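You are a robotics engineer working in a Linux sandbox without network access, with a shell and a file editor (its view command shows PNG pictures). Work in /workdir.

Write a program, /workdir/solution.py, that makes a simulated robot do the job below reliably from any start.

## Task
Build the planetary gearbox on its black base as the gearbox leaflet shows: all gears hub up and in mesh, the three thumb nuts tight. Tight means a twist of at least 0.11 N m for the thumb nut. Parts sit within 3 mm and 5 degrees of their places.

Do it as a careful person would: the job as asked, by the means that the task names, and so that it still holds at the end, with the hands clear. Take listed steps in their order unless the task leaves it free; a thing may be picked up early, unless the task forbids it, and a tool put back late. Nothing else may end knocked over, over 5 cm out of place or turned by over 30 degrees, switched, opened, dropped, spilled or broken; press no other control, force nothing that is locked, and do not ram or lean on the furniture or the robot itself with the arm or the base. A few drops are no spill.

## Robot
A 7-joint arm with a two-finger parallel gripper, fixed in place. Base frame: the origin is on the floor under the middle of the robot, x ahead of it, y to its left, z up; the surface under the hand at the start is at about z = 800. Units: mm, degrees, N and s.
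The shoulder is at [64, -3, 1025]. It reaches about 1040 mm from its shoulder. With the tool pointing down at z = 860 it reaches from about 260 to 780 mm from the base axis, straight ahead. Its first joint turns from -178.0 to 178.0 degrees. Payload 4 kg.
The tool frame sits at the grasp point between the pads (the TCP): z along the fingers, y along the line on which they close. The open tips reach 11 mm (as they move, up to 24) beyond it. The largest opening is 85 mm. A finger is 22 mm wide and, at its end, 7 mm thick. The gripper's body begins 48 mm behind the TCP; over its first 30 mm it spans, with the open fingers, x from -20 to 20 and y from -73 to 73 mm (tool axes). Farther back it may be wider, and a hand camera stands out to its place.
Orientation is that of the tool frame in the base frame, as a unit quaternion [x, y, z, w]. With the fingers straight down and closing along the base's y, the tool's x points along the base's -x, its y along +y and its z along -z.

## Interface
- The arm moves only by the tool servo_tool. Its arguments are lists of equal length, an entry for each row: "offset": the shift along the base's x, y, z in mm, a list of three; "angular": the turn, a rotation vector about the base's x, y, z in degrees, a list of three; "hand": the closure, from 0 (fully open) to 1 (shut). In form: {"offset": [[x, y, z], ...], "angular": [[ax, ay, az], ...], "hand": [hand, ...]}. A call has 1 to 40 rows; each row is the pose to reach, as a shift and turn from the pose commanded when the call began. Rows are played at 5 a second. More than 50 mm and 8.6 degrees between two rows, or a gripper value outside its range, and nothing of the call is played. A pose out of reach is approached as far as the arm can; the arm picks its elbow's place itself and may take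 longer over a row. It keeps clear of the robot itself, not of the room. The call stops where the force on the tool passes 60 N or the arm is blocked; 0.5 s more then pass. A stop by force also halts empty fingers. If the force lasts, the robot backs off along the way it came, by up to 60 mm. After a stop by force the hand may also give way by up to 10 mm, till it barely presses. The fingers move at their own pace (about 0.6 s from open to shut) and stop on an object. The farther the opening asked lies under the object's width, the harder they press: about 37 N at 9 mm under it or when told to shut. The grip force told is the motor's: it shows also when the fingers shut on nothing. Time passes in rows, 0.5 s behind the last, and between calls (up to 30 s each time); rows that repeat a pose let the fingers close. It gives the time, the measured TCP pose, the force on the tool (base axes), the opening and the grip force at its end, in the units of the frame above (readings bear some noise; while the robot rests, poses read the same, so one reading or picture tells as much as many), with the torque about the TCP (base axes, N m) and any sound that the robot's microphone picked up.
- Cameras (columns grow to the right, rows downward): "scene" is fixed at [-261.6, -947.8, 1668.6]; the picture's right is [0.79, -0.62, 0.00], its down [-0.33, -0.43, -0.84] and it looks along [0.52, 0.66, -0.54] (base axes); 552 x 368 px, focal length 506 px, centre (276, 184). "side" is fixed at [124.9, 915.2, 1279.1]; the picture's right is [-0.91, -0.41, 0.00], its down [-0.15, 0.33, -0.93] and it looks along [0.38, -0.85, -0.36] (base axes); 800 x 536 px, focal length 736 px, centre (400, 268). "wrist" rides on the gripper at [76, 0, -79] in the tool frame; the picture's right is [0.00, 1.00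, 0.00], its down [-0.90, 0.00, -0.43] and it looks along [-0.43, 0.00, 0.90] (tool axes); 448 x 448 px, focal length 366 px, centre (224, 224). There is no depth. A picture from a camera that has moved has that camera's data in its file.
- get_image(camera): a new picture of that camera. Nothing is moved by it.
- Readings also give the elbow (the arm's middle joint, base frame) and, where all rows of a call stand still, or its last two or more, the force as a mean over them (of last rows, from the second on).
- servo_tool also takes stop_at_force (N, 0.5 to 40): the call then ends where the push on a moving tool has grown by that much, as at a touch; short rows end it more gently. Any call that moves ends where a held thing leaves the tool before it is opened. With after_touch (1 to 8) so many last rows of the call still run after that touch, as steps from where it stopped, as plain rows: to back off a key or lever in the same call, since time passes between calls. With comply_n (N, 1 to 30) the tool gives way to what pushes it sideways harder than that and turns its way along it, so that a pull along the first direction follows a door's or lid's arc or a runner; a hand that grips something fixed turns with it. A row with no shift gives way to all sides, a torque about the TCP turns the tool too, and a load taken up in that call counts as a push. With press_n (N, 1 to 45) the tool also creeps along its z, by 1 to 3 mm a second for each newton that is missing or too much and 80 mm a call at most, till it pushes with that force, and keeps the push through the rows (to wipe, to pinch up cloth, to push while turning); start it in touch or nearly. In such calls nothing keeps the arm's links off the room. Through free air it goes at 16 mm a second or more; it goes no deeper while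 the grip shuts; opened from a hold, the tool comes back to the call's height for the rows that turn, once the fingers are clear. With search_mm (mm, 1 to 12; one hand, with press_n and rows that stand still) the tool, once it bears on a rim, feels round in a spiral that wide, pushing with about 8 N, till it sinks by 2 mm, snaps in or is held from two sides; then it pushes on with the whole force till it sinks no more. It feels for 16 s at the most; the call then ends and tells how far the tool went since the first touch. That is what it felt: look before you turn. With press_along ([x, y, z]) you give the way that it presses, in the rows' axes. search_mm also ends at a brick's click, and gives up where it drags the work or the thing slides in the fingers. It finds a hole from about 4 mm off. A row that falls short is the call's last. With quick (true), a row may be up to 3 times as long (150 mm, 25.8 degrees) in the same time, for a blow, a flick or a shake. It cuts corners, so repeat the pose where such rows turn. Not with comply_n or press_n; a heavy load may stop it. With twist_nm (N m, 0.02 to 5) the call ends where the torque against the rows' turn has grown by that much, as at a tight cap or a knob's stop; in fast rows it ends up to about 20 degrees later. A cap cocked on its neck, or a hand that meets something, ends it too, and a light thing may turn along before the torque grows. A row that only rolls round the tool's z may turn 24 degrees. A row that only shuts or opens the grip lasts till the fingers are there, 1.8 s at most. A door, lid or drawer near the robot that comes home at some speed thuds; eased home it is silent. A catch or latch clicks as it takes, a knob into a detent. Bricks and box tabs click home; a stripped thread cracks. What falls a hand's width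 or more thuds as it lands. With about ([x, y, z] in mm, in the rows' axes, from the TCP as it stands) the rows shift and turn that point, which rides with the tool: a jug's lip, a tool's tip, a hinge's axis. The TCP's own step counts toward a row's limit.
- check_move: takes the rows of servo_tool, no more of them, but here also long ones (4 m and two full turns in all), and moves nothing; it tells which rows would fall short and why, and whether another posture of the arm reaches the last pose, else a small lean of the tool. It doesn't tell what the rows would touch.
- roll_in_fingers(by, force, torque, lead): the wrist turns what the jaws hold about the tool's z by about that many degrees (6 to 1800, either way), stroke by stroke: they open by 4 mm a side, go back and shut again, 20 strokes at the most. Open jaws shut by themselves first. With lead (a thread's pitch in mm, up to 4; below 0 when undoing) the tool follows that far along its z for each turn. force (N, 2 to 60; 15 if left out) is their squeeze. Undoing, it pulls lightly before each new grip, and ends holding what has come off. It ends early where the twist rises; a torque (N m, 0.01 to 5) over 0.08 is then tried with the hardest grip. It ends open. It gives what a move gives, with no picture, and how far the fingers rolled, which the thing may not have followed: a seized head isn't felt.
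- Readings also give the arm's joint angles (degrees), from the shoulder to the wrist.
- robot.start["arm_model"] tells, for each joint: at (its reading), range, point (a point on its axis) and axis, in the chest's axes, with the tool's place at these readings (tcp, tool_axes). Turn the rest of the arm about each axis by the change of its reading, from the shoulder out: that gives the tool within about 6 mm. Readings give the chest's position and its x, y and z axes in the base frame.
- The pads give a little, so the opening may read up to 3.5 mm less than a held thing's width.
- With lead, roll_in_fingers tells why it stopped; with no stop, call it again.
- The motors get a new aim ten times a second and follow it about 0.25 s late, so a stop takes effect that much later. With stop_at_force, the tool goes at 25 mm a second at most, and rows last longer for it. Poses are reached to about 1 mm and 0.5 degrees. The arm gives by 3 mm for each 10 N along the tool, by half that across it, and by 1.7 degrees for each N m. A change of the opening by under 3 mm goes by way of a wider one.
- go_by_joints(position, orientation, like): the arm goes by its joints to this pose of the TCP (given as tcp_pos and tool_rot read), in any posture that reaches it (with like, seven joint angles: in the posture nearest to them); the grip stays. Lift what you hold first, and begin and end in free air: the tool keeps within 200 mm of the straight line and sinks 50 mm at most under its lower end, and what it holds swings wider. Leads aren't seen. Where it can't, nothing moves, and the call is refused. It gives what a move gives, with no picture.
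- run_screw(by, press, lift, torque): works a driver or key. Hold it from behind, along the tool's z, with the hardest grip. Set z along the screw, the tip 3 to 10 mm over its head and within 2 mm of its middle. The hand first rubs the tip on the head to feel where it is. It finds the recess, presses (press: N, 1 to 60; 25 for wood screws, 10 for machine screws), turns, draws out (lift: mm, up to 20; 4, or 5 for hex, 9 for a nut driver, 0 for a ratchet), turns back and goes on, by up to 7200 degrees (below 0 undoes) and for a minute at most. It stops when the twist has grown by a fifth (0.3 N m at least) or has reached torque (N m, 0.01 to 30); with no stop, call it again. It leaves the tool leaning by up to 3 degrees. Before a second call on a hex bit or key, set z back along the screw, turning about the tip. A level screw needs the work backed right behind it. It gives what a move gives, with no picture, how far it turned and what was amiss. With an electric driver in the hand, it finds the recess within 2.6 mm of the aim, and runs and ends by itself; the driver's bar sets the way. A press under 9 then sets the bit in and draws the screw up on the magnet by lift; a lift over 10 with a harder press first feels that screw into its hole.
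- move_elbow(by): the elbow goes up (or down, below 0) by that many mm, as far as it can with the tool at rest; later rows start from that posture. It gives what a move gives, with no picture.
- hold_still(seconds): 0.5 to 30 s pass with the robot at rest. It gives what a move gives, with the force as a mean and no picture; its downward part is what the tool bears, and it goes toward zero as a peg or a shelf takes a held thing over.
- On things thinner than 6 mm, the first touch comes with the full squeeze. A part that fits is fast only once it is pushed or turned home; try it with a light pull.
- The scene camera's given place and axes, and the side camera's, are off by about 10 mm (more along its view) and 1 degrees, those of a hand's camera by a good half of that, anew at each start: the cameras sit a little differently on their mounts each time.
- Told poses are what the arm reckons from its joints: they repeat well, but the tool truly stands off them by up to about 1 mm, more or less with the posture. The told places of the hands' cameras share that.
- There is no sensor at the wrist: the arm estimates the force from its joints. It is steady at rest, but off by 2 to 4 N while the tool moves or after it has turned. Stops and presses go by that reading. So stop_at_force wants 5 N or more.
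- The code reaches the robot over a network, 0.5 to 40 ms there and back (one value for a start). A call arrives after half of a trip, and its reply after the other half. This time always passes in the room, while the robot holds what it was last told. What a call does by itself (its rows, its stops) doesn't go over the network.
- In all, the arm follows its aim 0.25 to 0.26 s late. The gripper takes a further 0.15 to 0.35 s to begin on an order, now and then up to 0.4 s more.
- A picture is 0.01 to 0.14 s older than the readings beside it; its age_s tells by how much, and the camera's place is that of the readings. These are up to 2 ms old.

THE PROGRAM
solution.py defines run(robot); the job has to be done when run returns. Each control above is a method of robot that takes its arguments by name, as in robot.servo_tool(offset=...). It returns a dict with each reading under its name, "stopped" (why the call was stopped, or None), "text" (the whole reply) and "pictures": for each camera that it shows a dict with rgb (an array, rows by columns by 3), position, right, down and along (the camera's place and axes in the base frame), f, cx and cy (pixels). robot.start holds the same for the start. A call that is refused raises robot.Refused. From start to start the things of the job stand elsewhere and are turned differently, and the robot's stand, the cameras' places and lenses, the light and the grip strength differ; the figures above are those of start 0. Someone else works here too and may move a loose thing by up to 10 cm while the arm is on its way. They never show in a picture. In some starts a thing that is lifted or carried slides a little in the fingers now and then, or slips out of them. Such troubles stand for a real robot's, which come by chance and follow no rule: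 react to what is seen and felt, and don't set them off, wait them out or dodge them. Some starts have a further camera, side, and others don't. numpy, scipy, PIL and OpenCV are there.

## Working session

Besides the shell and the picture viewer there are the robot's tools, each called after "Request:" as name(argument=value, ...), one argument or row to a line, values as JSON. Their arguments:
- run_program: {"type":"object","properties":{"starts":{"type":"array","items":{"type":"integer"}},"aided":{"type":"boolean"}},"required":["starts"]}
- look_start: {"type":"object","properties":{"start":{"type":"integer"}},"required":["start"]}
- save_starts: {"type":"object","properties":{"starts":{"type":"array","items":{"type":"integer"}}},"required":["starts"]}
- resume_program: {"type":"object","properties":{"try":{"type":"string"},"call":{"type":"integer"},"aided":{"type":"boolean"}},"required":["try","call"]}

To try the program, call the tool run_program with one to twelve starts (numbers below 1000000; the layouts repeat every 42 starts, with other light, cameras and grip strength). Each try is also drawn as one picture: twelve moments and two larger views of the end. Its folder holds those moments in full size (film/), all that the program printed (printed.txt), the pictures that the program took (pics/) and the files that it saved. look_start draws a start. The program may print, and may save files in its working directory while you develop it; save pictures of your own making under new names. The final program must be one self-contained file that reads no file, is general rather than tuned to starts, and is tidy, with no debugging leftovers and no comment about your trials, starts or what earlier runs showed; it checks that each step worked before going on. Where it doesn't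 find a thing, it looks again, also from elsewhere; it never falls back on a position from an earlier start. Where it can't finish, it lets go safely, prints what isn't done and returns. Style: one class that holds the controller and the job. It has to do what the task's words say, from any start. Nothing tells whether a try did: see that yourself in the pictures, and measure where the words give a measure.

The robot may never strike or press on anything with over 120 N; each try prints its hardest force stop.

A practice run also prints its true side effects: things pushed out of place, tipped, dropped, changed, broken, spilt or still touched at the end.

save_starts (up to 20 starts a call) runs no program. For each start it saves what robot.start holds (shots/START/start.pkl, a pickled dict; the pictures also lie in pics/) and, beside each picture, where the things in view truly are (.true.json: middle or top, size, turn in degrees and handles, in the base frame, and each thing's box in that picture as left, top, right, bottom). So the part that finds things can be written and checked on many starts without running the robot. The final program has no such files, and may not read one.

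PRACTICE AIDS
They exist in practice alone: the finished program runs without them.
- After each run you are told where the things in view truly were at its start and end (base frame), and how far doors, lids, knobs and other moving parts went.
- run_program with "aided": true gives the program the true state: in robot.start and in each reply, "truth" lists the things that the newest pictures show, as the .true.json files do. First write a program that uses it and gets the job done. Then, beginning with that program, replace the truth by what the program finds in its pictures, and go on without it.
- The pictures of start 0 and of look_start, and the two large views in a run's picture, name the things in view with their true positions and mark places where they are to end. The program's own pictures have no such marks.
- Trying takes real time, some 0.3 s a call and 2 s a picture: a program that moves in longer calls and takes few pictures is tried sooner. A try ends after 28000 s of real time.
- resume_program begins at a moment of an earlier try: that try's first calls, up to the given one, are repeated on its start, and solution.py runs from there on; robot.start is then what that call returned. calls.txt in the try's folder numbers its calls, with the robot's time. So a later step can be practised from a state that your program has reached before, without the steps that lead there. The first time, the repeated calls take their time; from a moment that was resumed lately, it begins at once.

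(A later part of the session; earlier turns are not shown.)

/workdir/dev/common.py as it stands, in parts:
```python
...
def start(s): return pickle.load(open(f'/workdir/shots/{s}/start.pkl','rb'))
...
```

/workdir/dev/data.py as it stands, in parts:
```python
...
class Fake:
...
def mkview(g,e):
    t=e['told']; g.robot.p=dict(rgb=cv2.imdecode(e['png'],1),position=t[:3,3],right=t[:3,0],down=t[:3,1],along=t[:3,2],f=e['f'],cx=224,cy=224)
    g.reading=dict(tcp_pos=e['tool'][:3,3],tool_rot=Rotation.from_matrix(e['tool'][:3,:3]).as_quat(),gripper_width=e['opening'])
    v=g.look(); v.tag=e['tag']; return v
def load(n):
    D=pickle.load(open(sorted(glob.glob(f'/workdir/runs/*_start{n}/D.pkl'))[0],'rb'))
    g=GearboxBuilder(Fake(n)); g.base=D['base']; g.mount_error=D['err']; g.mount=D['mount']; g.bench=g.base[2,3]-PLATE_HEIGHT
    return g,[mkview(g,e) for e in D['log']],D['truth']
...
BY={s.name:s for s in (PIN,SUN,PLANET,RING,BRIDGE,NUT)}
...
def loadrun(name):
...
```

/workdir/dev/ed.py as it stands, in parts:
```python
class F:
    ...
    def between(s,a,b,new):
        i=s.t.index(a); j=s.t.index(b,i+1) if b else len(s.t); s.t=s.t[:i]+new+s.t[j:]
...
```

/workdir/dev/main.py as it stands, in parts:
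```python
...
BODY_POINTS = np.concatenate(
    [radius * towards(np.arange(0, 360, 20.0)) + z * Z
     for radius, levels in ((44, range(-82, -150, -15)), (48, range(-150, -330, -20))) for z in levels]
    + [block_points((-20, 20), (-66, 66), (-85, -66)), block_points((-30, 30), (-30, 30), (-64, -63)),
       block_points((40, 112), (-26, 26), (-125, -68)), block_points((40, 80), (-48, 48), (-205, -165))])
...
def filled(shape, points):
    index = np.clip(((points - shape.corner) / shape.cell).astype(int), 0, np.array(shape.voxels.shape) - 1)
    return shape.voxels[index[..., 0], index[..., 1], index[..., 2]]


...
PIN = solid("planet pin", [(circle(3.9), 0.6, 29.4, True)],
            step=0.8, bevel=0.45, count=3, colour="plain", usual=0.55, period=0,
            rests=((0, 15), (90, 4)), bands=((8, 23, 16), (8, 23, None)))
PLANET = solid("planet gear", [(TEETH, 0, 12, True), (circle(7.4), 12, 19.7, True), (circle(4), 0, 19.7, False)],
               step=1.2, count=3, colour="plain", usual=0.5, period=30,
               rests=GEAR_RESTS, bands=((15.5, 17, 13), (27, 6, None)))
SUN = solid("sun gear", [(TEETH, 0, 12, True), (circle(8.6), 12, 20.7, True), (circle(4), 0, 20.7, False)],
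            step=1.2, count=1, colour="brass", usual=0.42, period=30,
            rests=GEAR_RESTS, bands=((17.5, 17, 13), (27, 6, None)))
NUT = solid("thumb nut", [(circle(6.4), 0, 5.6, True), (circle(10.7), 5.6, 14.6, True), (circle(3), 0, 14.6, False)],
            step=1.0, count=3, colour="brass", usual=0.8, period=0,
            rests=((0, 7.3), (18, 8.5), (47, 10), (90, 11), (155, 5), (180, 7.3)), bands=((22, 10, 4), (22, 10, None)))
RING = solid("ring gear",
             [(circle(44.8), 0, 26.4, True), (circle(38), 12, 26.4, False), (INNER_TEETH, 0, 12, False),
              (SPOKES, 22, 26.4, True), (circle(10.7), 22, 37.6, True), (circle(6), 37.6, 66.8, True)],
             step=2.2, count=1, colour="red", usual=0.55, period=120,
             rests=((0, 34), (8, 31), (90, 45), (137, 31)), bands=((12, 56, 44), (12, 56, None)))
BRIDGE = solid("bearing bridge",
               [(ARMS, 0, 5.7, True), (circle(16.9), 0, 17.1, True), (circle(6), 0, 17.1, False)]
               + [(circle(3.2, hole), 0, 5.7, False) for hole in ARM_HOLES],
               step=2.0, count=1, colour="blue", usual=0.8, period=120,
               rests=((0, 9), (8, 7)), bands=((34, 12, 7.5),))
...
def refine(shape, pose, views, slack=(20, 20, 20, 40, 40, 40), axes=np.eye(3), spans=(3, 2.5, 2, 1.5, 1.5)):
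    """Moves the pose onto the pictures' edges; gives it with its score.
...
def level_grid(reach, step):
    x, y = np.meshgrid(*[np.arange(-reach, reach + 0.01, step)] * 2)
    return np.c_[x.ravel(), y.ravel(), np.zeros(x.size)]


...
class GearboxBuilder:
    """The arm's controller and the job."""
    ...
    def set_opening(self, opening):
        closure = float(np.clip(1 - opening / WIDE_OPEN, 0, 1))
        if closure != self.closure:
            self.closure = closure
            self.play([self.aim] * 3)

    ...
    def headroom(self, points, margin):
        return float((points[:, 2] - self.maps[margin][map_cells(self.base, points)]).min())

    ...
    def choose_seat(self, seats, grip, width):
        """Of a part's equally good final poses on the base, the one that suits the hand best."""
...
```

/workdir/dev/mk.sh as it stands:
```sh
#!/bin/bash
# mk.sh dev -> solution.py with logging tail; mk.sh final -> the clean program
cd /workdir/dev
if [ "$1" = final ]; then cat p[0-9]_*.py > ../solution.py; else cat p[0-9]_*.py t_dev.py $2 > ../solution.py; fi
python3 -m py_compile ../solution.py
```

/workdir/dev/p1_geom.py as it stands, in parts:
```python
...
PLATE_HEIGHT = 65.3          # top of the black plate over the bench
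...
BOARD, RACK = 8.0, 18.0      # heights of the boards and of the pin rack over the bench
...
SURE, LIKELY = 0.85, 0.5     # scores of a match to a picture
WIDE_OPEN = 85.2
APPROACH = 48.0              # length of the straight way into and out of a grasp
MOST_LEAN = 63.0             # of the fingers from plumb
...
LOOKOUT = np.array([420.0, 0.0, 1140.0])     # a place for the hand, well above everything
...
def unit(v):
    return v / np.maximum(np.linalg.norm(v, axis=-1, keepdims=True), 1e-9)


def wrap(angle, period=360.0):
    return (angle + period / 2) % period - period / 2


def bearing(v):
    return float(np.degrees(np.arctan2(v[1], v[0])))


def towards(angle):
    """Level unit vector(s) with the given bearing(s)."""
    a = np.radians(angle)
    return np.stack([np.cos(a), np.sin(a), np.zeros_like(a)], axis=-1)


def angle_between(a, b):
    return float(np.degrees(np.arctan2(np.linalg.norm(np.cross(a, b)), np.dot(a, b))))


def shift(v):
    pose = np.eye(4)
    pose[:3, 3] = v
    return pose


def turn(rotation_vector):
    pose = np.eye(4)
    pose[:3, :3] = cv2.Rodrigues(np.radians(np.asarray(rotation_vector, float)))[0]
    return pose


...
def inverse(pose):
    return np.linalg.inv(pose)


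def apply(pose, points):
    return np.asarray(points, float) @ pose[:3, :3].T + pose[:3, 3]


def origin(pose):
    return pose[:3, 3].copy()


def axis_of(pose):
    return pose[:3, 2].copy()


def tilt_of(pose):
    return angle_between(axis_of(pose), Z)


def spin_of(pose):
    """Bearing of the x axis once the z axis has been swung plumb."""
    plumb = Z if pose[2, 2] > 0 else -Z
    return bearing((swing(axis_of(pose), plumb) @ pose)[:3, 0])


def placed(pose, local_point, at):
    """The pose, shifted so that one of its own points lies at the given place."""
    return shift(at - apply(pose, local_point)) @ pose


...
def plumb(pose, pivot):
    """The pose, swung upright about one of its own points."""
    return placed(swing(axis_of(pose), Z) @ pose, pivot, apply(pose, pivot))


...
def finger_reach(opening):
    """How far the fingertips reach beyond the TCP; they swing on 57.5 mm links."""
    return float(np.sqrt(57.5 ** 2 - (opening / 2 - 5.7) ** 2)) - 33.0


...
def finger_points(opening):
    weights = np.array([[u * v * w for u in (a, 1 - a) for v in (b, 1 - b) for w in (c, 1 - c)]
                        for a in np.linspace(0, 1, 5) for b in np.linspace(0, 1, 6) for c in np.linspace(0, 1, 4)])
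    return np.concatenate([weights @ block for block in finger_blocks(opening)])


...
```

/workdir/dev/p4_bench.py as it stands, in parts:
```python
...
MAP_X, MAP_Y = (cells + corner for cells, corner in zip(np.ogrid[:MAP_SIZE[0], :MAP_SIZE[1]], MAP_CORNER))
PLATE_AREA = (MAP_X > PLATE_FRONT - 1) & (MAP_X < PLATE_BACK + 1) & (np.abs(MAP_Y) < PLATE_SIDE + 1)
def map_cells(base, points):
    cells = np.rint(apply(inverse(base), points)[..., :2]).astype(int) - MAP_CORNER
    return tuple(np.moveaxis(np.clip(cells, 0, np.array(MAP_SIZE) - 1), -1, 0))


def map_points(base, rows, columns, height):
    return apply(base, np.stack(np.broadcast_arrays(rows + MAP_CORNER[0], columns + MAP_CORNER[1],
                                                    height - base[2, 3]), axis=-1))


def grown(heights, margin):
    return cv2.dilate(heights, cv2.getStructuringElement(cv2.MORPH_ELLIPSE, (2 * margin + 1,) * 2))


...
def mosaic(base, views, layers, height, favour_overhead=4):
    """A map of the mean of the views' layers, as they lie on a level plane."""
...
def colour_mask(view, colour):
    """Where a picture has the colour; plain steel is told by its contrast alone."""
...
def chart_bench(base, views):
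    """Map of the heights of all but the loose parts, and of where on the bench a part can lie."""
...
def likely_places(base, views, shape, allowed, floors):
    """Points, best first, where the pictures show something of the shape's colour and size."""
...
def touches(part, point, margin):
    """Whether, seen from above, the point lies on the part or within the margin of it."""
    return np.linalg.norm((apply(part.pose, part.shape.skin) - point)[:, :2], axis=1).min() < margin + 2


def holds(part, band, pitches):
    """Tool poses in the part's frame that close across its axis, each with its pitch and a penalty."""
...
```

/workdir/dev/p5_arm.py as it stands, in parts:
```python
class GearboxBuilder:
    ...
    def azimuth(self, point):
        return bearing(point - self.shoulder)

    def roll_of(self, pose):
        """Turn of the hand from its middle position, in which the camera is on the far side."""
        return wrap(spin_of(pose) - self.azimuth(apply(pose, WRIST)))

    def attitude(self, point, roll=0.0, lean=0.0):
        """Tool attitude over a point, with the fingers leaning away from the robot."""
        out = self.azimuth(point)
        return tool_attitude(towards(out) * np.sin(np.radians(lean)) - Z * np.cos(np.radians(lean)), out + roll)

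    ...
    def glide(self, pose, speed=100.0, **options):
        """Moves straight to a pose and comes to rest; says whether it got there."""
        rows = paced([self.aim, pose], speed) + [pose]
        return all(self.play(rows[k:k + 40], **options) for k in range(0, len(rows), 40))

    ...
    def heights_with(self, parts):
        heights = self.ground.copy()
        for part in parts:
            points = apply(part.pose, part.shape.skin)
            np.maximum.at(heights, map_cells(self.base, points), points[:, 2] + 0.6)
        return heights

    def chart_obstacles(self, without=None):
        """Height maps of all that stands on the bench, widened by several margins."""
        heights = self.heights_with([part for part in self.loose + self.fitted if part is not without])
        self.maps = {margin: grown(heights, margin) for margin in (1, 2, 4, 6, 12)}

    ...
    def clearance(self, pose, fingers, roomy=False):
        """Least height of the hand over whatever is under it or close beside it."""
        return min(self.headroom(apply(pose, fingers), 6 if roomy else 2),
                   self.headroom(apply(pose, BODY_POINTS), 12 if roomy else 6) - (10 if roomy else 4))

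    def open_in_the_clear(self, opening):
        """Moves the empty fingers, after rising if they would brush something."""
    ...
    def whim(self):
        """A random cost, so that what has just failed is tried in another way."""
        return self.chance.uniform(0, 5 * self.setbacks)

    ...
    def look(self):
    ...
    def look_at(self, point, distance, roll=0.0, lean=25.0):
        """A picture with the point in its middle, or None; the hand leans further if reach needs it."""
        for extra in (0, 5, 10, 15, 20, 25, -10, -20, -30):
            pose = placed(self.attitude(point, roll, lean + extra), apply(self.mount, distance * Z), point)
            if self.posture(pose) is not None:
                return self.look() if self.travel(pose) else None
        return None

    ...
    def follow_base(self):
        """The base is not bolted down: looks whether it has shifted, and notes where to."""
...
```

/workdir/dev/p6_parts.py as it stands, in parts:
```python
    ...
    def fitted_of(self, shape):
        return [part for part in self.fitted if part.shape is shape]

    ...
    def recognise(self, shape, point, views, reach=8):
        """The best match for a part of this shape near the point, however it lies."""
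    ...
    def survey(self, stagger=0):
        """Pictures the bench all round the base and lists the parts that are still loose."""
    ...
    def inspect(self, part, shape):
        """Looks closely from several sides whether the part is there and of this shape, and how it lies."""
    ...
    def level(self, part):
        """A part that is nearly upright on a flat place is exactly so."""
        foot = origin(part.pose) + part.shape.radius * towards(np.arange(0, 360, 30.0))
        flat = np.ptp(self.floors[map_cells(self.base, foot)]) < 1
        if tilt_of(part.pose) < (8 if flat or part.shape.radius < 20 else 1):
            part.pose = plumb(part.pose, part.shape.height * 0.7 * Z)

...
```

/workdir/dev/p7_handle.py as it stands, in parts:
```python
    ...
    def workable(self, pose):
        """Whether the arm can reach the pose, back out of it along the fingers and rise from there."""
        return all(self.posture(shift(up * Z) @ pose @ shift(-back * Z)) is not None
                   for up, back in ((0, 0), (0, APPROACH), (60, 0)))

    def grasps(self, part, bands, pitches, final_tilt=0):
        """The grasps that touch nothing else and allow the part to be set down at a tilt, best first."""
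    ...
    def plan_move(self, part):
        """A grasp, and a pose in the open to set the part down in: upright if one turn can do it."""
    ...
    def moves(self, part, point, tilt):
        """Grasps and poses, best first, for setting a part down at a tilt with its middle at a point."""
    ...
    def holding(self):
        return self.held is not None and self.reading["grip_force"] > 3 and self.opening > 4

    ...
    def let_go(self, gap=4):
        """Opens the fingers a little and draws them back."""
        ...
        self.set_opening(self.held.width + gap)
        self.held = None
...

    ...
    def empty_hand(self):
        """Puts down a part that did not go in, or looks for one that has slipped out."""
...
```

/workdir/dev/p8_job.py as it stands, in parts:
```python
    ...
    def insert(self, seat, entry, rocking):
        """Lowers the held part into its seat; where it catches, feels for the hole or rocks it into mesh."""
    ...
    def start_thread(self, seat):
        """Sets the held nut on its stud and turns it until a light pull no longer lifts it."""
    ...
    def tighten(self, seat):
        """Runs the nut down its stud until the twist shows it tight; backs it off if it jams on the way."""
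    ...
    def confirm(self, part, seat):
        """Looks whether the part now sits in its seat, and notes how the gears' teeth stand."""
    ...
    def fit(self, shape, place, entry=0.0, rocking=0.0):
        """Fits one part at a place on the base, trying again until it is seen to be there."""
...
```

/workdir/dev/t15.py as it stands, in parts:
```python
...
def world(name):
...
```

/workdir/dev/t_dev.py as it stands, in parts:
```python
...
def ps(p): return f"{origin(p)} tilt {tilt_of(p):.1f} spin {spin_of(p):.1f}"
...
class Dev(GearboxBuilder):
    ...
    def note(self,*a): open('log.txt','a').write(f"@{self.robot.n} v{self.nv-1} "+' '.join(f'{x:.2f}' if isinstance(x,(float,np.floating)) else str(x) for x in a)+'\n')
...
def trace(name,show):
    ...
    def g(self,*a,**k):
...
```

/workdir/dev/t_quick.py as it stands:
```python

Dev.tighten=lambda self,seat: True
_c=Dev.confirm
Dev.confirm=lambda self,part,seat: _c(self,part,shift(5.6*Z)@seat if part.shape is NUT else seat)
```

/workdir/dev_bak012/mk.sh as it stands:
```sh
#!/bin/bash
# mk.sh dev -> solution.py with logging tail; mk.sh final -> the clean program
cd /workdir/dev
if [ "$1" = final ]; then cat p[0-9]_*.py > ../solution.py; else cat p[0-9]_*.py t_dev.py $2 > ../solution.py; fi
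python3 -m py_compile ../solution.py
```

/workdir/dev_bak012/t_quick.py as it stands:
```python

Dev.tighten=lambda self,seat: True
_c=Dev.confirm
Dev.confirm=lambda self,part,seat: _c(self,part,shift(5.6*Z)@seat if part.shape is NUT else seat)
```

```bash
cd /workdir; cp -r dev dev_bak014; cd dev; cat > /tmp/e.py <<'E'
import sys; sys.path.insert(0,'/workdir/dev')
from ed import F
with F('p4_bench.py') as f:
    f.between('def likely_places','def best_pose','''def likely_places(base, views, shape, allowed, floors):
    """Where the pictures show something of the shape's colour and size: the best points, and a grid over the base."""
    heights = floors + (20 if shape is RING else 7)
    evidence = mosaic(base, views, [colour_mask(view, shape.colour) for view in views], heights[::2, ::2])
    spread = shape.radius * (0.8 if shape is RING or shape is PIN else 0.45)
    on_bench, anywhere = (cv2.GaussianBlur(layer, (0, 0), spread) for layer in (evidence * allowed, evidence))
    least = 0.04 if shape is PIN else 0.12
    peaks = np.argwhere((on_bench == cv2.dilate(on_bench, np.ones((15, 15)))) & (on_bench > least))
    peaks = peaks[np.argsort(-on_bench[tuple(peaks.T)])[:45 if shape is PIN else 20]]
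    grid = np.argwhere((MAP_X % 14 == 0) & (MAP_Y % 14 == 0) & (np.hypot(MAP_X - 7, MAP_Y) < 105) & (anywhere > least))
    return [map_points(base, *cells.T, heights[tuple(cells.T)]) for cells in (peaks, grid)]


''')
    f.between('def holds(part','def set_down_attitudes','''def holds(part, bands, pitches):
    """Tool poses in the part's frame that close across its axis, each with its width and a penalty."""
    uphill = bearing(part.pose[2, :3])
    for (width, height, lowest), pitch in itertools.product(bands, pitches):
        sine, cosine = np.sin(np.radians(pitch)), np.cos(np.radians(pitch))
        if lowest is None:
            places = PAD_PLACES
        elif abs(pitch) <= 30:
            aside = np.clip(pitch / 4, -5, 5)
            places = [(aside, (height - lowest - (11 - abs(aside)) * abs(sine)) / cosine)]
        else:
            continue
        tip, fingers = finger_reach(width - 2), finger_points(width + 2)
        for aside, depth in places:
            hold = placed(turn(Y * pitch) @ turn(X * 180), [aside, 0, tip - depth], height * Z)
            if not filled(part.shape, apply(hold, fingers)).any():
                penalty = abs(aside) + 3 * max(0, 4 - depth) + 5 * (lowest is None) + 0.5 * abs(pitch)
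                yield from ((turn(Z * (uphill + spin)) @ hold, width, penalty) for spin in range(0, 360, 15))


def straddles(part):
    """Like holds, but closing level round the whole part from any side, however it lies."""
    skin = apply(part.pose, part.shape.skin) - middle_of(part)
    for heading in bearing(axis_of(part.pose)) + np.arange(0, 360, 15):
        across = towards(heading + 90)
        low, high = (skin @ across).min() - 0.5, (skin @ across).max() + 0.5
        skew = abs(wrap(angle_between(across, axis_of(part.pose)), 90))
        for lean, (aside, depth) in itertools.product(range(-45, 46, 15), PAD_PLACES if high - low < 70 else ()):
            pose = placed(turn(Z * heading) @ turn(Y * lean) @ turn(X * 180),
                          [aside, 0, finger_reach(high - low - 6) - depth], middle_of(part) + across * (low + high) / 2)
            yield inverse(part.pose) @ pose, round(high - low), 2 * abs(aside) + 3 * max(0, 4 - depth) + skew / 2


''')
    f('''# ---------------------------------------------------------------- ways to hold a part

''','''# ---------------------------------------------------------------- ways to hold a part

# Where on the pads a part may lie: how far beside their middle, and how far up from their tips.
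PAD_PLACES = ((0, 6), (0, 3), (-3, 4), (3, 4), (-6, 3.5), (6, 3.5), (-8.6, 2.2), (8.6, 2.2))


''')
    f('''    axis = axis_of(grip)
    return''','''    axis = axis_of(grip)
    if abs(axis[1]) > 0.35:
        return grip
    return''')
with F('p5_arm.py') as f:
    f("        self.lost_one = False\n","")
    f('''    def travel(self, goal):
        """Rises as far as need be, swings over and comes down to a pose; says whether it got there."""
''','''    def lookout(self, point=X):
        """A tool pose well above everything, near the robot on the side of the point."""
        place = apply(turn(Z * bearing(point)), LOOKOUT)
        return shift(place) @ self.attitude(place)

    def travel(self, goal):
        """Goes to a pose, by way of the lookout if there is no shorter way; says whether it got there."""
        held = self.holding()
        return self.hop(goal) or (held == self.holding() and self.hop(self.lookout(origin(goal))) and self.hop(goal))

    def hop(self, goal):
        """Rises as far as need be, swings over and comes down to a pose; says whether it got there."""
''')
    f("self.travel(shift(LOOKOUT) @ self.attitude(LOOKOUT))","self.hop(self.lookout())")
with F('p6_parts.py') as f:
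    f.between('    def survey','    def close_view','''    def survey(self, missing=None, stagger=0):
        """Pictures the base and the bench round it, and lists the parts that are still loose."""
        self.open_in_the_clear(WIDE_OPEN)
        rows = ((-125, range(-400, 401, 160)), (0, range(480, -481, -160)),
                (140, (-400, -250, -110, 0, 110, 250, 400)))
        views = [self.look_at(origin(self.base) - 20 * Z, 270, roll + stagger / 3, 5) for roll in (135, 45, -45, -135)]
        views += [self.look_at(apply(self.base, [x + stagger / 2, y + stagger, -PLATE_HEIGHT]), 320)
                  for x, row in rows for y in row]
        views = [view for view in views if view]
        self.ground, self.bench_top = chart_bench(self.base, views) or (self.ground, self.bench_top)
        if self.ground is None:
            return
        self.floors = np.where(self.ground > self.bench + RACK + 1, np.float32(self.bench), self.ground)
        on_plate = ndimage.binary_erosion(PLATE_AREA, iterations=2)
        self.floors[on_plate] = np.round(grown(self.heights_with(self.fitted), 4))[on_plate]
        self.loose = []
        for shape in (RING, BRIDGE, NUT, SUN, PLANET, PIN):
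            if self.still_to_fit(shape):
                self.loose += self.find_parts(shape, views, shape is missing)
        self.chart_obstacles()

    def find_parts(self, shape, views, thorough):
        """The loose parts of a shape; a thorough search goes on to the base itself if one is lacking."""
        matches, parts = [], []
        for places in likely_places(self.base, views, shape, self.bench_top, self.floors):
            matches += [self.recognise(shape, point, views) for point in places
                        if not any(touches(part, point, 3) for part in self.loose)]
            parts = self.best_of(shape, matches)
            if not thorough or sum(part.score > SURE for part in parts) == self.still_to_fit(shape):
                break
        return parts

    def best_of(self, shape, matches):
        """As many distinct matches as there are parts to fit; for pins, which are faint, also doubtful ones."""
        parts, wanted = [], self.still_to_fit(shape)
        known = self.loose + [other for other in self.mistaken if other.shape is shape]
        for part in sorted(matches, key=lambda match: -match.score):
            if (wanted and part.score > (0.45 if shape is PIN else 0.3)
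                    and not any(touches(other, middle_of(part), 3) for other in known + parts)):
                parts.append(part)
                wanted -= part.score > SURE or shape is not PIN
        return parts

''')
    f('''    def best_views(''','''    def still_to_fit(self, shape):
        return shape.count - len(self.fitted_of(shape))

    def on_base(self, part):
        return middle_of(part)[2] > self.base[2, 3]

    def best_views(''')
    f("part = SimpleNamespace(shape=shape, pose=shift(point - shape.middle), score=0.0)","part = new_part(shape, shift(point - shape.middle))")
    f.between('    def level','    def locate','''    def settle(self, part):
        """A part is not sunk into what it lies on; if it is nearly upright on a flat place, it is exactly so."""
        floor = self.floors[map_cells(self.base, middle_of(part) + level_grid(6, 3))].min()
        sunk = floor + min(height for _, height in part.shape.rests) - middle_of(part)[2]
        part.pose = shift(np.clip(sunk, 0, 2.5) * Z) @ part.pose
        foot = origin(part.pose) + part.shape.radius * towards(np.arange(0, 360, 30.0))
        flat = np.ptp(self.floors[map_cells(self.base, foot)]) < 1
        if tilt_of(part.pose) < (8 if flat or part.shape.radius < 20 else 1):
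            part.pose = plumb(part.pose, part.shape.height * 0.7 * Z)

''')
    f("self.level(part)","self.settle(part)")
    f('''            for part in sorted(alike, key=lambda p: (p.shape is not shape, self.whim() / 50 - p.score)):
                if self.inspect(part, shape):
                    if part.score > SURE or shape is not PIN:''','''            alike.sort(key=lambda p: (p.shape is not shape, not self.on_base(p), self.whim() / 50 - p.score))
            for part in alike:
                if self.inspect(part, shape):
                    if part.score > SURE or shape is not PIN or self.on_base(part):''')
    f("self.survey(stagger)","self.survey(shape if self.maps else None, stagger)")
with F('p4_bench.py') as f:
    f('''def middle_of(part):''','''def new_part(shape, pose, score=0.0):
    """`faint` marks a part that the hand's last look before a grasp has failed to make out."""
    return SimpleNamespace(shape=shape, pose=pose, score=score, faint=False)


def middle_of(part):''')
with F('p7_handle.py') as f:
    f.between('    def grasps','    def free_spot','''    def grasps(self, part, candidates, give=4.5):
        """Of the candidate holds, those that touch nothing else, best first; `give` is the doubt about the width."""
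        found = []
        for (hold, width, penalty), gap in itertools.product(candidates, (11, 6)):
            pose, fingers = part.pose @ hold, np.r_[finger_points(width + gap), finger_points(width - 2)]
            lean = 180 - tilt_of(pose)
            if lean < MOST_LEAN and all(self.clearance(pose @ shift(-back * Z), fingers) > 0.6
                                        for back in (0, 15, 30, APPROACH)):
                cost = penalty + lean ** 2 / 150 + 0.03 * abs(self.roll_of(pose)) + 11 - gap
                cost += 12 * (self.clearance(pose, fingers, roomy=True) < 0.6) + 20 * abs(pose[2, 1])
                found.append(SimpleNamespace(hold=hold, width=width, gap=gap, give=give, cost=cost + self.whim()))
        for grasp in sorted(found, key=lambda g: g.cost):
            if self.workable(part.pose @ grasp.hold):
                yield grasp

''')
    f('''any(self.moves(SimpleNamespace(shape=shape, pose=target), spot + shape.middle, 0)):
                    return grasp, target
                dead_ends.append(axis_of(target))
        return None, None
''','''any(self.moves(new_part(shape, target), spot + shape.middle, 0)):
                    return grasp, target
                dead_ends.append(axis_of(target))
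        return self.plan_rescue(part, spot)

    def plan_rescue(self, part, spot):
        """Any grasp at all on a part that is hemmed in, and a pose to set it down in just as it lies."""
        middle = middle_of(part)
        height = middle[2] - apply(part.pose, part.shape.skin)[:, 2].min() + 0.5
        for grasp in itertools.islice(self.grasps(part, straddles(part), give=25), 20):
            for heading in self.azimuth(spot) - self.azimuth(middle) + np.array([0, 45, -45, 90, -90]):
                pose = placed(turn(Z * heading) @ part.pose, part.shape.middle, spot + height * Z) @ grasp.hold
                pose = shift(max(0.0, 1.2 - self.clearance(pose, finger_points(grasp.width + 8))) * Z) @ pose
                if self.workable(pose):
                    return grasp, pose @ inverse(grasp.hold)
        return None, None
''')
    f('''        outward = towards(self.azimuth(point))
''','''        outward = towards(self.azimuth(point))
        pitches = [pitch for pitch in range(-170, 181, 10) if abs(abs(pitch) - tilt) < MOST_LEAN]
''')
    f("self.grasps(part, part.shape.bands, range(-170, 181, 10), tilt), 60)","self.grasps(part, holds(part, part.shape.bands, pitches)), 60)")
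    f('''        if score < 0.3:
            return False
        part.pose = pose
        self.level(part)
''','''        if score > 0.3:
            part.pose = pose
            self.settle(part)
        elif not part.faint:
            part.faint = True
            return False
''')
    f("if self.closure < 1 or not -4.5 < self.opening - grasp.width < 2:","if self.closure < 1 or self.opening < 4 or not -grasp.give < self.opening - grasp.width < grasp.give / 2:")
    f("self.glide(shift(30 * Z) @ self.aim, speed=60)","self.glide(shift(30 * unit(Z - axis_of(self.aim))) @ self.aim, speed=60)")
    f("part = SimpleNamespace(shape=self.held.shape, pose=self.tool @ self.held.grip, score=2.0)","part = new_part(self.held.shape, self.tool @ self.held.grip, score=2.0)")
    f('''            self.held, self.lost_one = None, True
            self.survey()''','''            missing, self.held = self.held.shape, None
            self.survey(missing)''')
    f("self.grasps(part, shape.bands[:1], pitches), 40)","self.grasps(part, holds(part, shape.bands[:1], pitches)), 40)")
with F('p1_geom.py') as f:
    f("import itertools\n","import functools\nimport itertools\n")
    f("def finger_points(opening):","@functools.lru_cache(maxsize=256)\ndef finger_points(opening):")
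with F('p8_job.py') as f:
    f('''        if self.holding() and -4 < left < 2.5:
''','''        if self.holding() and left < 2.5 and np.linalg.norm(origin(self.tool @ self.held.grip) - origin(seat)) < 5:
''')
    f.between('    def confirm','    def read_teeth','''    def confirm(self, part, seat, least_score):
        """Looks whether the part now sits in its seat, and notes how the gears' teeth stand."""
        for again in (False, True):
            if again:
                self.open_in_the_clear(WIDE_OPEN)
            view = (again and self.look_at(origin(seat), 230, lean=0)) or self.look()
            pose = shift(origin(seat)) @ turn(Z * spin_of(part.pose))
            part.pose, part.score = refine(part.shape, pose, [view], slack=(0.3, 0.3, 1, 0.1, 0.1, 5))
            if part.score > least_score and np.linalg.norm(origin(part.pose) - origin(seat)) < 2.5:
                part.pose = shift(origin(seat)) @ turn(Z * spin_of(part.pose))
                self.fitted.append(part)
                self.chart_obstacles()
                return True
        return False

''')
    f.between('            if seat is not None and (self.start','    # ------------------------------------------------------------ the job','''            if seat is None:
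                home = False
            elif shape is NUT:
                home = self.start_thread(seat) and self.tighten(seat)
            else:
                home = self.insert(seat, entry, rocking)
            self.setbacks += 1
            if seat is None or (self.holding() and not home):
                self.empty_hand()
                self.follow_base()
            elif not self.confirm(self.let_go(), seat, LIKELY if home else SURE):
                self.survey(missing=shape)
            elif shape is NUT and not home:
                raise RuntimeError("a thumb nut does not get tight")
            else:
                return

''')
    f("self.travel(shift(LOOKOUT) @ self.attitude(LOOKOUT))","self.hop(self.lookout(origin(self.tool)))")
    f('''[f"{shape.count - len(self.fitted_of(shape))} x {shape.name}"
                    for shape in (PIN, SUN, PLANET, RING, BRIDGE, NUT) if len(self.fitted_of(shape)) < shape.count]''','''[f"{self.still_to_fit(shape)} x {shape.name}"
                    for shape in (PIN, SUN, PLANET, RING, BRIDGE, NUT) if self.still_to_fit(shape)]''')
with F('t_dev.py') as f:
    f("lambda s,r,b,p,seat:(r,p.shape.name,p.score)","lambda s,r,b,p,*a:(r,p.shape.name,p.score)")
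    f("for n in ('fit',","trace('plan_rescue',lambda s,r,b,p,spot:(ps(p.pose@r[0].hold),'width',r[0].width,'cost',r[0].cost))\nfor n in ('fit',")
E
python3 /tmp/e.py; ./mk.sh final; python3 lint.py | grep -v "unused local"; cd ../runs; cat 01[234]_*/log.txt | grep "CONFIRM True" | awk '{k=$5" "$6; if(!(k in m)||$7<m[k])m[k]=$7; n[k]++; s[k]+=$7} END{for(k in m)print k,m[k],s[k]/n[k]}'
```

```text
unused globals {'run', '_'}
undefined attrs set() unused {'run', '__init__'}
long []
planet gear 0.55 1.38901
sun gear 0.57 1.3768
thumb nut 0.88 1.01134
bearing bridge 0.83 0.91
ring gear 1.00 1.13565
planet pin 0.68 1.21474
```

```bash
cd /workdir/dev; export OMP_NUM_THREADS=1 OPENBLAS_NUM_THREADS=1; grep -E "CONFIRM True (planet|sun) gear 0\.[5-8]" ../runs/01[234]_*/log.txt | cut -c8-100; cat > /tmp/e.py <<'E'
import sys; sys.path.insert(0,'/workdir/dev')
from ed import F
with F('p7_handle.py') as f:
    f('''        self.glide(shift(30 * unit(Z - axis_of(self.aim))) @ self.aim, speed=60)
''','''        lifted = self.glide(shift(30 * unit(Z - axis_of(self.aim))) @ self.aim, speed=25, stop_at_force=20)
        if self.holding() and not lifted:
            self.loose.append(self.let_go())
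''')
with F('p4_bench.py') as f:
    f('''def centred(grip):''','''def seated_pose(shape, pose, view):
    """The pose and score of a part on its pin or stud, where a gear may have turned."""
    return max((refine(shape, pose @ turn(Z * spin), [view], slack=(0.6, 0.6, 0.5, 0.1, 0.1, 5))
                for spin in (range(-15, 15, 5) if shape.period else [0])), key=lambda fit: fit[1])


def centred(grip):''')
with F('p8_job.py') as f:
    f('''            pose = shift(origin(seat)) @ turn(Z * spin_of(part.pose))
            part.pose, part.score = refine(part.shape, pose, [view], slack=(0.3, 0.3, 1, 0.1, 0.1, 5))
''','''            part.pose, part.score = seated_pose(part.shape, shift(origin(seat)) @ turn(Z * spin_of(part.pose)), view)
''')
    f.between('        views = [self.look_at(origin(self.base), 210)]','    def tooth_phase','''        view = self.look_at(origin(self.base), 210)
        for gear in self.fitted_of(SUN) + self.fitted_of(PLANET) if view else ():
            gear.pose = shift(origin(gear.pose)) @ turn(Z * spin_of(seated_pose(gear.shape, gear.pose, view)[0]))

''')
with F('t15.py') as f:
    f("g.glide=g.swing_to=put;","g.glide=g.swing_to=put; g.reading['grip_force']=0;")
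with F('t12.py') as f:
    f("it=iter(V+[None]*9)","it=iter(V+[None]*19)")
with F('t_quick.py') as f:
    f("lambda self,part,seat: _c(self,part,shift(5.6*Z)@seat if part.shape is NUT else seat)","lambda self,part,seat,s: _c(self,part,shift(5.6*Z)@seat if part.shape is NUT else seat,s)")
E
python3 /tmp/e.py; cat > v.py <<'E'
from data import *
import time,collections
np.set_printoptions(precision=1,suppress=True,linewidth=200)
W=pickle.load(open('/tmp/hard.pkl','rb'))
for name,w in W.items():
    g=GearboxBuilder(Fake(int(name.split('start')[1]))); g.base,g.ground,g.bench_top,g.floors,L,Fi,(n,p)=w; g.bench=g.base[2,3]-PLATE_HEIGHT
    g.loose=[new_part(BY[a],b,c) for a,b,c in L]; g.fitted=[new_part(BY[a],b,c) for a,b,c in Fi]; g.chart_obstacles()
    part=new_part(BY[n],p); g.settle(part); t=time.time(); gr,tg=g.plan_move(part)
    print(name,time.time()-t,gr and (gr.give,gr.width,gr.gap,round(gr.cost),origin(inverse(gr.hold)@shift(part.shape.middle)),axis_of(part.pose@gr.hold),(part.pose@gr.hold)[:3,1],tilt_of(tg),apply(tg,part.shape.middle)))
# confirm: true and empty seats
R=collections.defaultdict(list)
for name in sorted(os.path.basename(d) for d in glob.glob('/workdir/runs/014_*')+glob.glob('/workdir/runs/012_start40')+glob.glob('/workdir/runs/013_start[45][58]')):
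    g,E=loadrun(name)
    for k,e in enumerate(E[:-1]):
        if e['tag']=='confirm' and len(E[k+1]['fitted'])>len(e['fitted']):
            n,p=E[k+1]['fitted'][-1]; q,s=seated_pose(BY[n],p,mkview(g,e)); R[n,'true'].append((s,np.linalg.norm(origin(q)-origin(p))))
            j=max((i for i in range(k) if E[i]['tag'] in('confirm','read_teeth','find_base') and len(E[i]['fitted'])<=len(e['fitted']) and i<k-2))
            q,s=seated_pose(BY[n],p,mkview(g,E[j])); R[n,'empty'].append((s,np.linalg.norm(origin(q)-origin(p))))
for k,v in sorted(R.items()): v=np.array(v); print(k,len(v),np.round(np.percentile(v[:,0],[0,50,100]),2).tolist(),v[:,1].max().round(1))
E
python3 v.py
```

```text
/012_start3/log.txt:@177 v60 CONFIRM True sun gear 0.60
/012_start40/log.txt:@291 v86 CONFIRM True planet gear 0.55
/014_start56/log.txt:@179 v57 CONFIRM True sun gear 0.63
/014_start64/log.txt:@169 v55 CONFIRM True sun gear 0.57
014_start63 1.9596960544586182 (25, 29, 11, 34, array([-8.6,  1.2, 22. ]), array([-0. ,  0.3, -1. ]), array([-1. , -0.1,  0. ]), 90.09136393253333, array([ 598.2, -165.9,  821.9]))
014_start62 1.9476354122161865 (25, 18, 11, 25, array([ 6. ,  0.5, 21. ]), array([-0. ,  0.3, -1. ]), array([-1. , -0.1,  0. ]), 91.44118165275586, array([ 594.6, -214.9,  820.3]))
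014_start43 1.8199338912963867 (4.5, 8, 11, 77, array([-0.3, -0. , 22.2]), array([ 0.,  0., -1.]), array([ 0., -1.,  0.]), 89.99999999999999, array([382.9, 400.7, 805. ]))
('bearing bridge', 'empty') 11 [-0.06, 0.03, 0.12] 0.8
('bearing bridge', 'true') 11 [0.84, 0.9, 1.01] 1.2
('planet gear', 'empty') 35 [0.31, 0.38, 0.5] 0.8
('planet gear', 'true') 35 [0.96, 1.48, 1.63] 1.6
('planet pin', 'empty') 36 [-0.09, 0.05, 0.56] 1.0
('planet pin', 'true') 36 [0.74, 1.24, 1.48] 0.7
('ring gear', 'empty') 11 [0.15, 0.18, 0.2] 0.6
('ring gear', 'true') 11 [1.0, 1.11, 1.23] 1.6
('sun gear', 'empty') 12 [-0.0, 0.02, 0.09] 0.5
('sun gear', 'true') 12 [1.16, 1.48, 1.65] 0.5
('thumb nut', 'empty') 22 [0.0, 0.09, 0.54] 0.9
('thumb nut', 'true') 22 [0.88, 1.02, 1.12] 0.9
```

```bash
cd /workdir/dev; export OMP_NUM_THREADS=1 OPENBLAS_NUM_THREADS=1; cat > /tmp/e.py <<'E'
import sys; sys.path.insert(0,'/workdir/dev')
from ed import F
with F('p8_job.py') as f:
    f("LIKELY if home else SURE","LIKELY if home else 0.8")
with F('p1_geom.py') as f:
    f("SURE, LIKELY = 0.85, 0.5 ","SURE, LIKELY = 0.85, 0.6 ")
with F('p5_arm.py') as f:
    f("if score > LIKELY and np.abs(bush","if score > 0.5 and np.abs(bush")
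with F('p6_parts.py') as f:
    f("if seen.score < 0.6:","if seen.score < LIKELY:")
with F('p4_bench.py') as f:
    f('''        for lean, (aside, depth) in itertools.product(range(-45, 46, 15), PAD_PLACES if high - low < 70 else ()):
''','''        places = PAD_PLACES + ((-9, 0), (9, 0)) if high - low < 70 else ()
        for lean, (aside, depth) in itertools.product((-45, -27, -13, 0, 13, 27, 45), places):
''')
with F('p7_handle.py') as f:
    f('''    def grasps(self, part, candidates, give=4.5):
        """Of the candidate holds, those that touch nothing else, best first; `give` is the doubt about the width."""
''','''    def grasps(self, part, candidates, give=4.5, narrowing=1.0):
        """Of the candidate holds, those that touch nothing else, best first.

        `give` is the doubt about the width; `narrowing` lets the fingers' sides come nearer to things.
        """
''')
    f('''            pose, fingers = part.pose @ hold, np.r_[finger_points(width + gap), finger_points(width - 2)]
''','''            pose = part.pose @ hold
            fingers = np.r_[finger_points(width + gap), finger_points(width - 2)] * [narrowing, 1, 1]
''')
    f('''        for grasp in itertools.islice(self.grasps(part, straddles(part), give=25), 20):
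''','''        grasps = (g for narrowing in (1, 0.85, 0.7, 0.55) for g in self.grasps(part, straddles(part), 25, narrowing))
        for grasp in itertools.islice(grasps, 20):
''')
E
python3 /tmp/e.py; cat > t17.py <<'E'
# hemmed-in parts: is there a plan?
from t15 import *
rng=np.random.default_rng(int(sys.argv[1])); R=collections.defaultdict(str)
for name in sys.argv[2:]:
    g=world(name); g.loose=[p for p in g.loose if p.score>.8]; g.chart_obstacles()
    for trial in range(22):
        sh,tilt,h=[(PIN,90,4),(PIN,90,4),(NUT,90,11),(NUT,180,7.3),(PLANET,0,10),(PLANET,90,13),(SUN,125,12),(NUT,47,10)][rng.integers(8)]
        wall='base' if trial%2 else 'board'
        mask=ndimage.binary_erosion(PLATE_AREA) if wall=='base' else ndimage.binary_erosion(np.abs(g.ground-g.bench-BOARD)<.5,iterations=2)
        D,I=ndimage.distance_transform_edt(~mask,return_indices=True)
        C=np.argwhere((np.abs(D-20)<.6)&(g.maps[12]<g.bench+1)&g.bench_top); c=C[rng.integers(len(C))]
        p0=map_points(g.base,c[0],c[1],g.bench+h); d=unit(map_points(g.base,*I[:,c[0],c[1]],g.bench+h)-p0)
        head=bearing(d) if rng.random()<.5 else rng.uniform(0,360)
        part=new_part(sh,placed(turn(Z*head)@turn(X*tilt),sh.middle,p0),1)
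        while not mask[map_cells(g.base,apply(shift(.7*d)@part.pose,sh.skin))].any(): part.pose=shift(.5*d)@part.pose
        t=time.time(); gr,tg=g.plan_move(part)
        m=gr and apply(inverse(gr.hold),sh.middle)
        R[wall,sh.name,tilt]+=' X' if gr is None else ' o' if gr.give<10 else f' r({abs(m[0]):.0f},{g.clearance(part.pose@gr.hold,finger_points(gr.width+gr.gap)):.0f},{time.time()-t:.0f}s)'
for k,v in sorted(R.items()): print(k,v)
E
(python3 t17.py 1 013_start48 013_start53 > /tmp/o1 2>&1 &  python3 t17.py 2 013_start55 013_start59 > /tmp/o2 2>&1; wait); cat /tmp/o1 /tmp/o2
```

```text
('base', 'planet gear', 0)  X o o r(3,4,3s) r(3,4,3s)
('base', 'planet gear', 90)  r(9,4,3s) r(6,4,3s)
('base', 'planet pin', 90)  r(9,-59,6s)
('base', 'sun gear', 125)  X r(0,8,3s) r(0,5,3s)
('base', 'thumb nut', 47)  r(0,3,3s) r(6,4,3s) o
('base', 'thumb nut', 90)  o r(9,5,3s) X
('base', 'thumb nut', 180)  r(9,-27,6s) r(9,4,3s) r(9,2,3s) r(9,2,3s) r(9,2,3s)
('board', 'planet gear', 0)  o
('board', 'planet gear', 90)  o r(0,6,3s) o o
('board', 'planet pin', 90)  r(9,-3,4s) o r(9,-5,5s) r(9,-2,4s) r(9,2,3s)
('board', 'sun gear', 125)  r(9,3,3s) o o o o o
('board', 'thumb nut', 47)  r(6,7,3s)
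('board', 'thumb nut', 90)  o o o
('board', 'thumb nut', 180)  o o
('base', 'planet gear', 0)  o r(6,4,3s) o r(3,4,3s)
('base', 'planet gear', 90)  r(3,7,3s) o r(9,-5,4s)
('base', 'planet pin', 90)  r(9,-59,6s) r(9,1,6s) r(9,-59,6s)
('base', 'sun gear', 125)  r(6,6,3s) r(0,5,3s) r(6,6,3s) r(6,6,3s)
('base', 'thumb nut', 47)  r(9,-56,4s) r(0,3,3s) r(9,4,3s)
('base', 'thumb nut', 90)  r(9,5,2s)
('base', 'thumb nut', 180)  r(9,2,3s) r(9,2,3s) r(9,2,3s) r(9,2,3s)
('board', 'planet gear', 0)  o
('board', 'planet gear', 90)  o
('board', 'planet pin', 90)  r(9,1,4s) r(6,2,4s) o r(9,-2,4s) r(9,3,3s) r(9,-3,4s)
('board', 'sun gear', 125)  o r(6,8,3s) r(3,6,3s) o o o
('board', 'thumb nut', 47)  o
('board', 'thumb nut', 90)  o o o o o o
('board', 'thumb nut', 180)  o
```

```bash
cd /workdir/dev; cat > t_drop.py <<'E'

# practice only: lets parts fall on and beside the base, to exercise the recovery
_fetch,_survey,_fit=Dev.fetch,Dev.survey,Dev.fit
def fit_(self,shape,*a,**k):
    if not hasattr(self,'rng'): self.rng=np.random.default_rng(int(np.asarray(self.robot.start['pictures']['wrist']['rgb']).sum()))
    self.todrop=self.rng.random()<DROP[shape.name]; self.nsurv=0
    return _fit(self,shape,*a,**k)
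DROP={'planet pin':.4,'sun gear':.5,'planet gear':.35,'ring gear':.5,'bearing bridge':.5,'thumb nut':.5}
def survey_(self,*a,**k):
    self.nsurv+=1
    if self.nsurv>4: raise RuntimeError('harness: too many surveys')
    return _survey(self,*a,**k)
def fetch_(self,shape,seats):
    _fetch(self,shape,seats)
    if not self.todrop: return
    self.todrop=False; r=self.rng
    seat=self.choose_seat(seats,self.held.grip,self.held.width)
    if seat is None: return
    hover={'planet pin':24,'sun gear':32,'planet gear':35,'ring gear':65,'bearing bridge':40,'thumb nut':22}[shape.name]
    off=0*Z if r.random()<.3 else r.uniform(5,85)*towards(r.uniform(0,360))
    tilt=turn(towards(r.uniform(0,360))*r.uniform(0,25 if shape.radius<20 else 8))
    pose=placed(tilt@seat,0*Z,origin(seat)+off+(hover+r.uniform(0,25))*Z)
    pts=np.r_[apply(inverse(self.held.grip),np.r_[finger_points(self.opening+12),BODY_POINTS]),shape.skin]
    pose=shift(max(0,10-self.headroom(apply(pose,pts),6))*Z)@pose
    self.travel(pose@inverse(self.held.grip))
    self.note('DROP',shape.name,apply(inverse(self.base),origin(pose)),tilt_of(pose))
    self.set_opening(self.held.width+12); self.glide(shift(15*Z)@self.aim); self.set_opening(0)
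Dev.fit,Dev.survey,Dev.fetch=fit_,survey_,fetch_
E
./mk.sh final; python3 lint.py | grep -v "unused local"; ./mk.sh dev "t_quick.py t_drop.py"
```

```text
unused globals {'_', 'run'}
undefined attrs set() unused {'run', '__init__'}
long []
```

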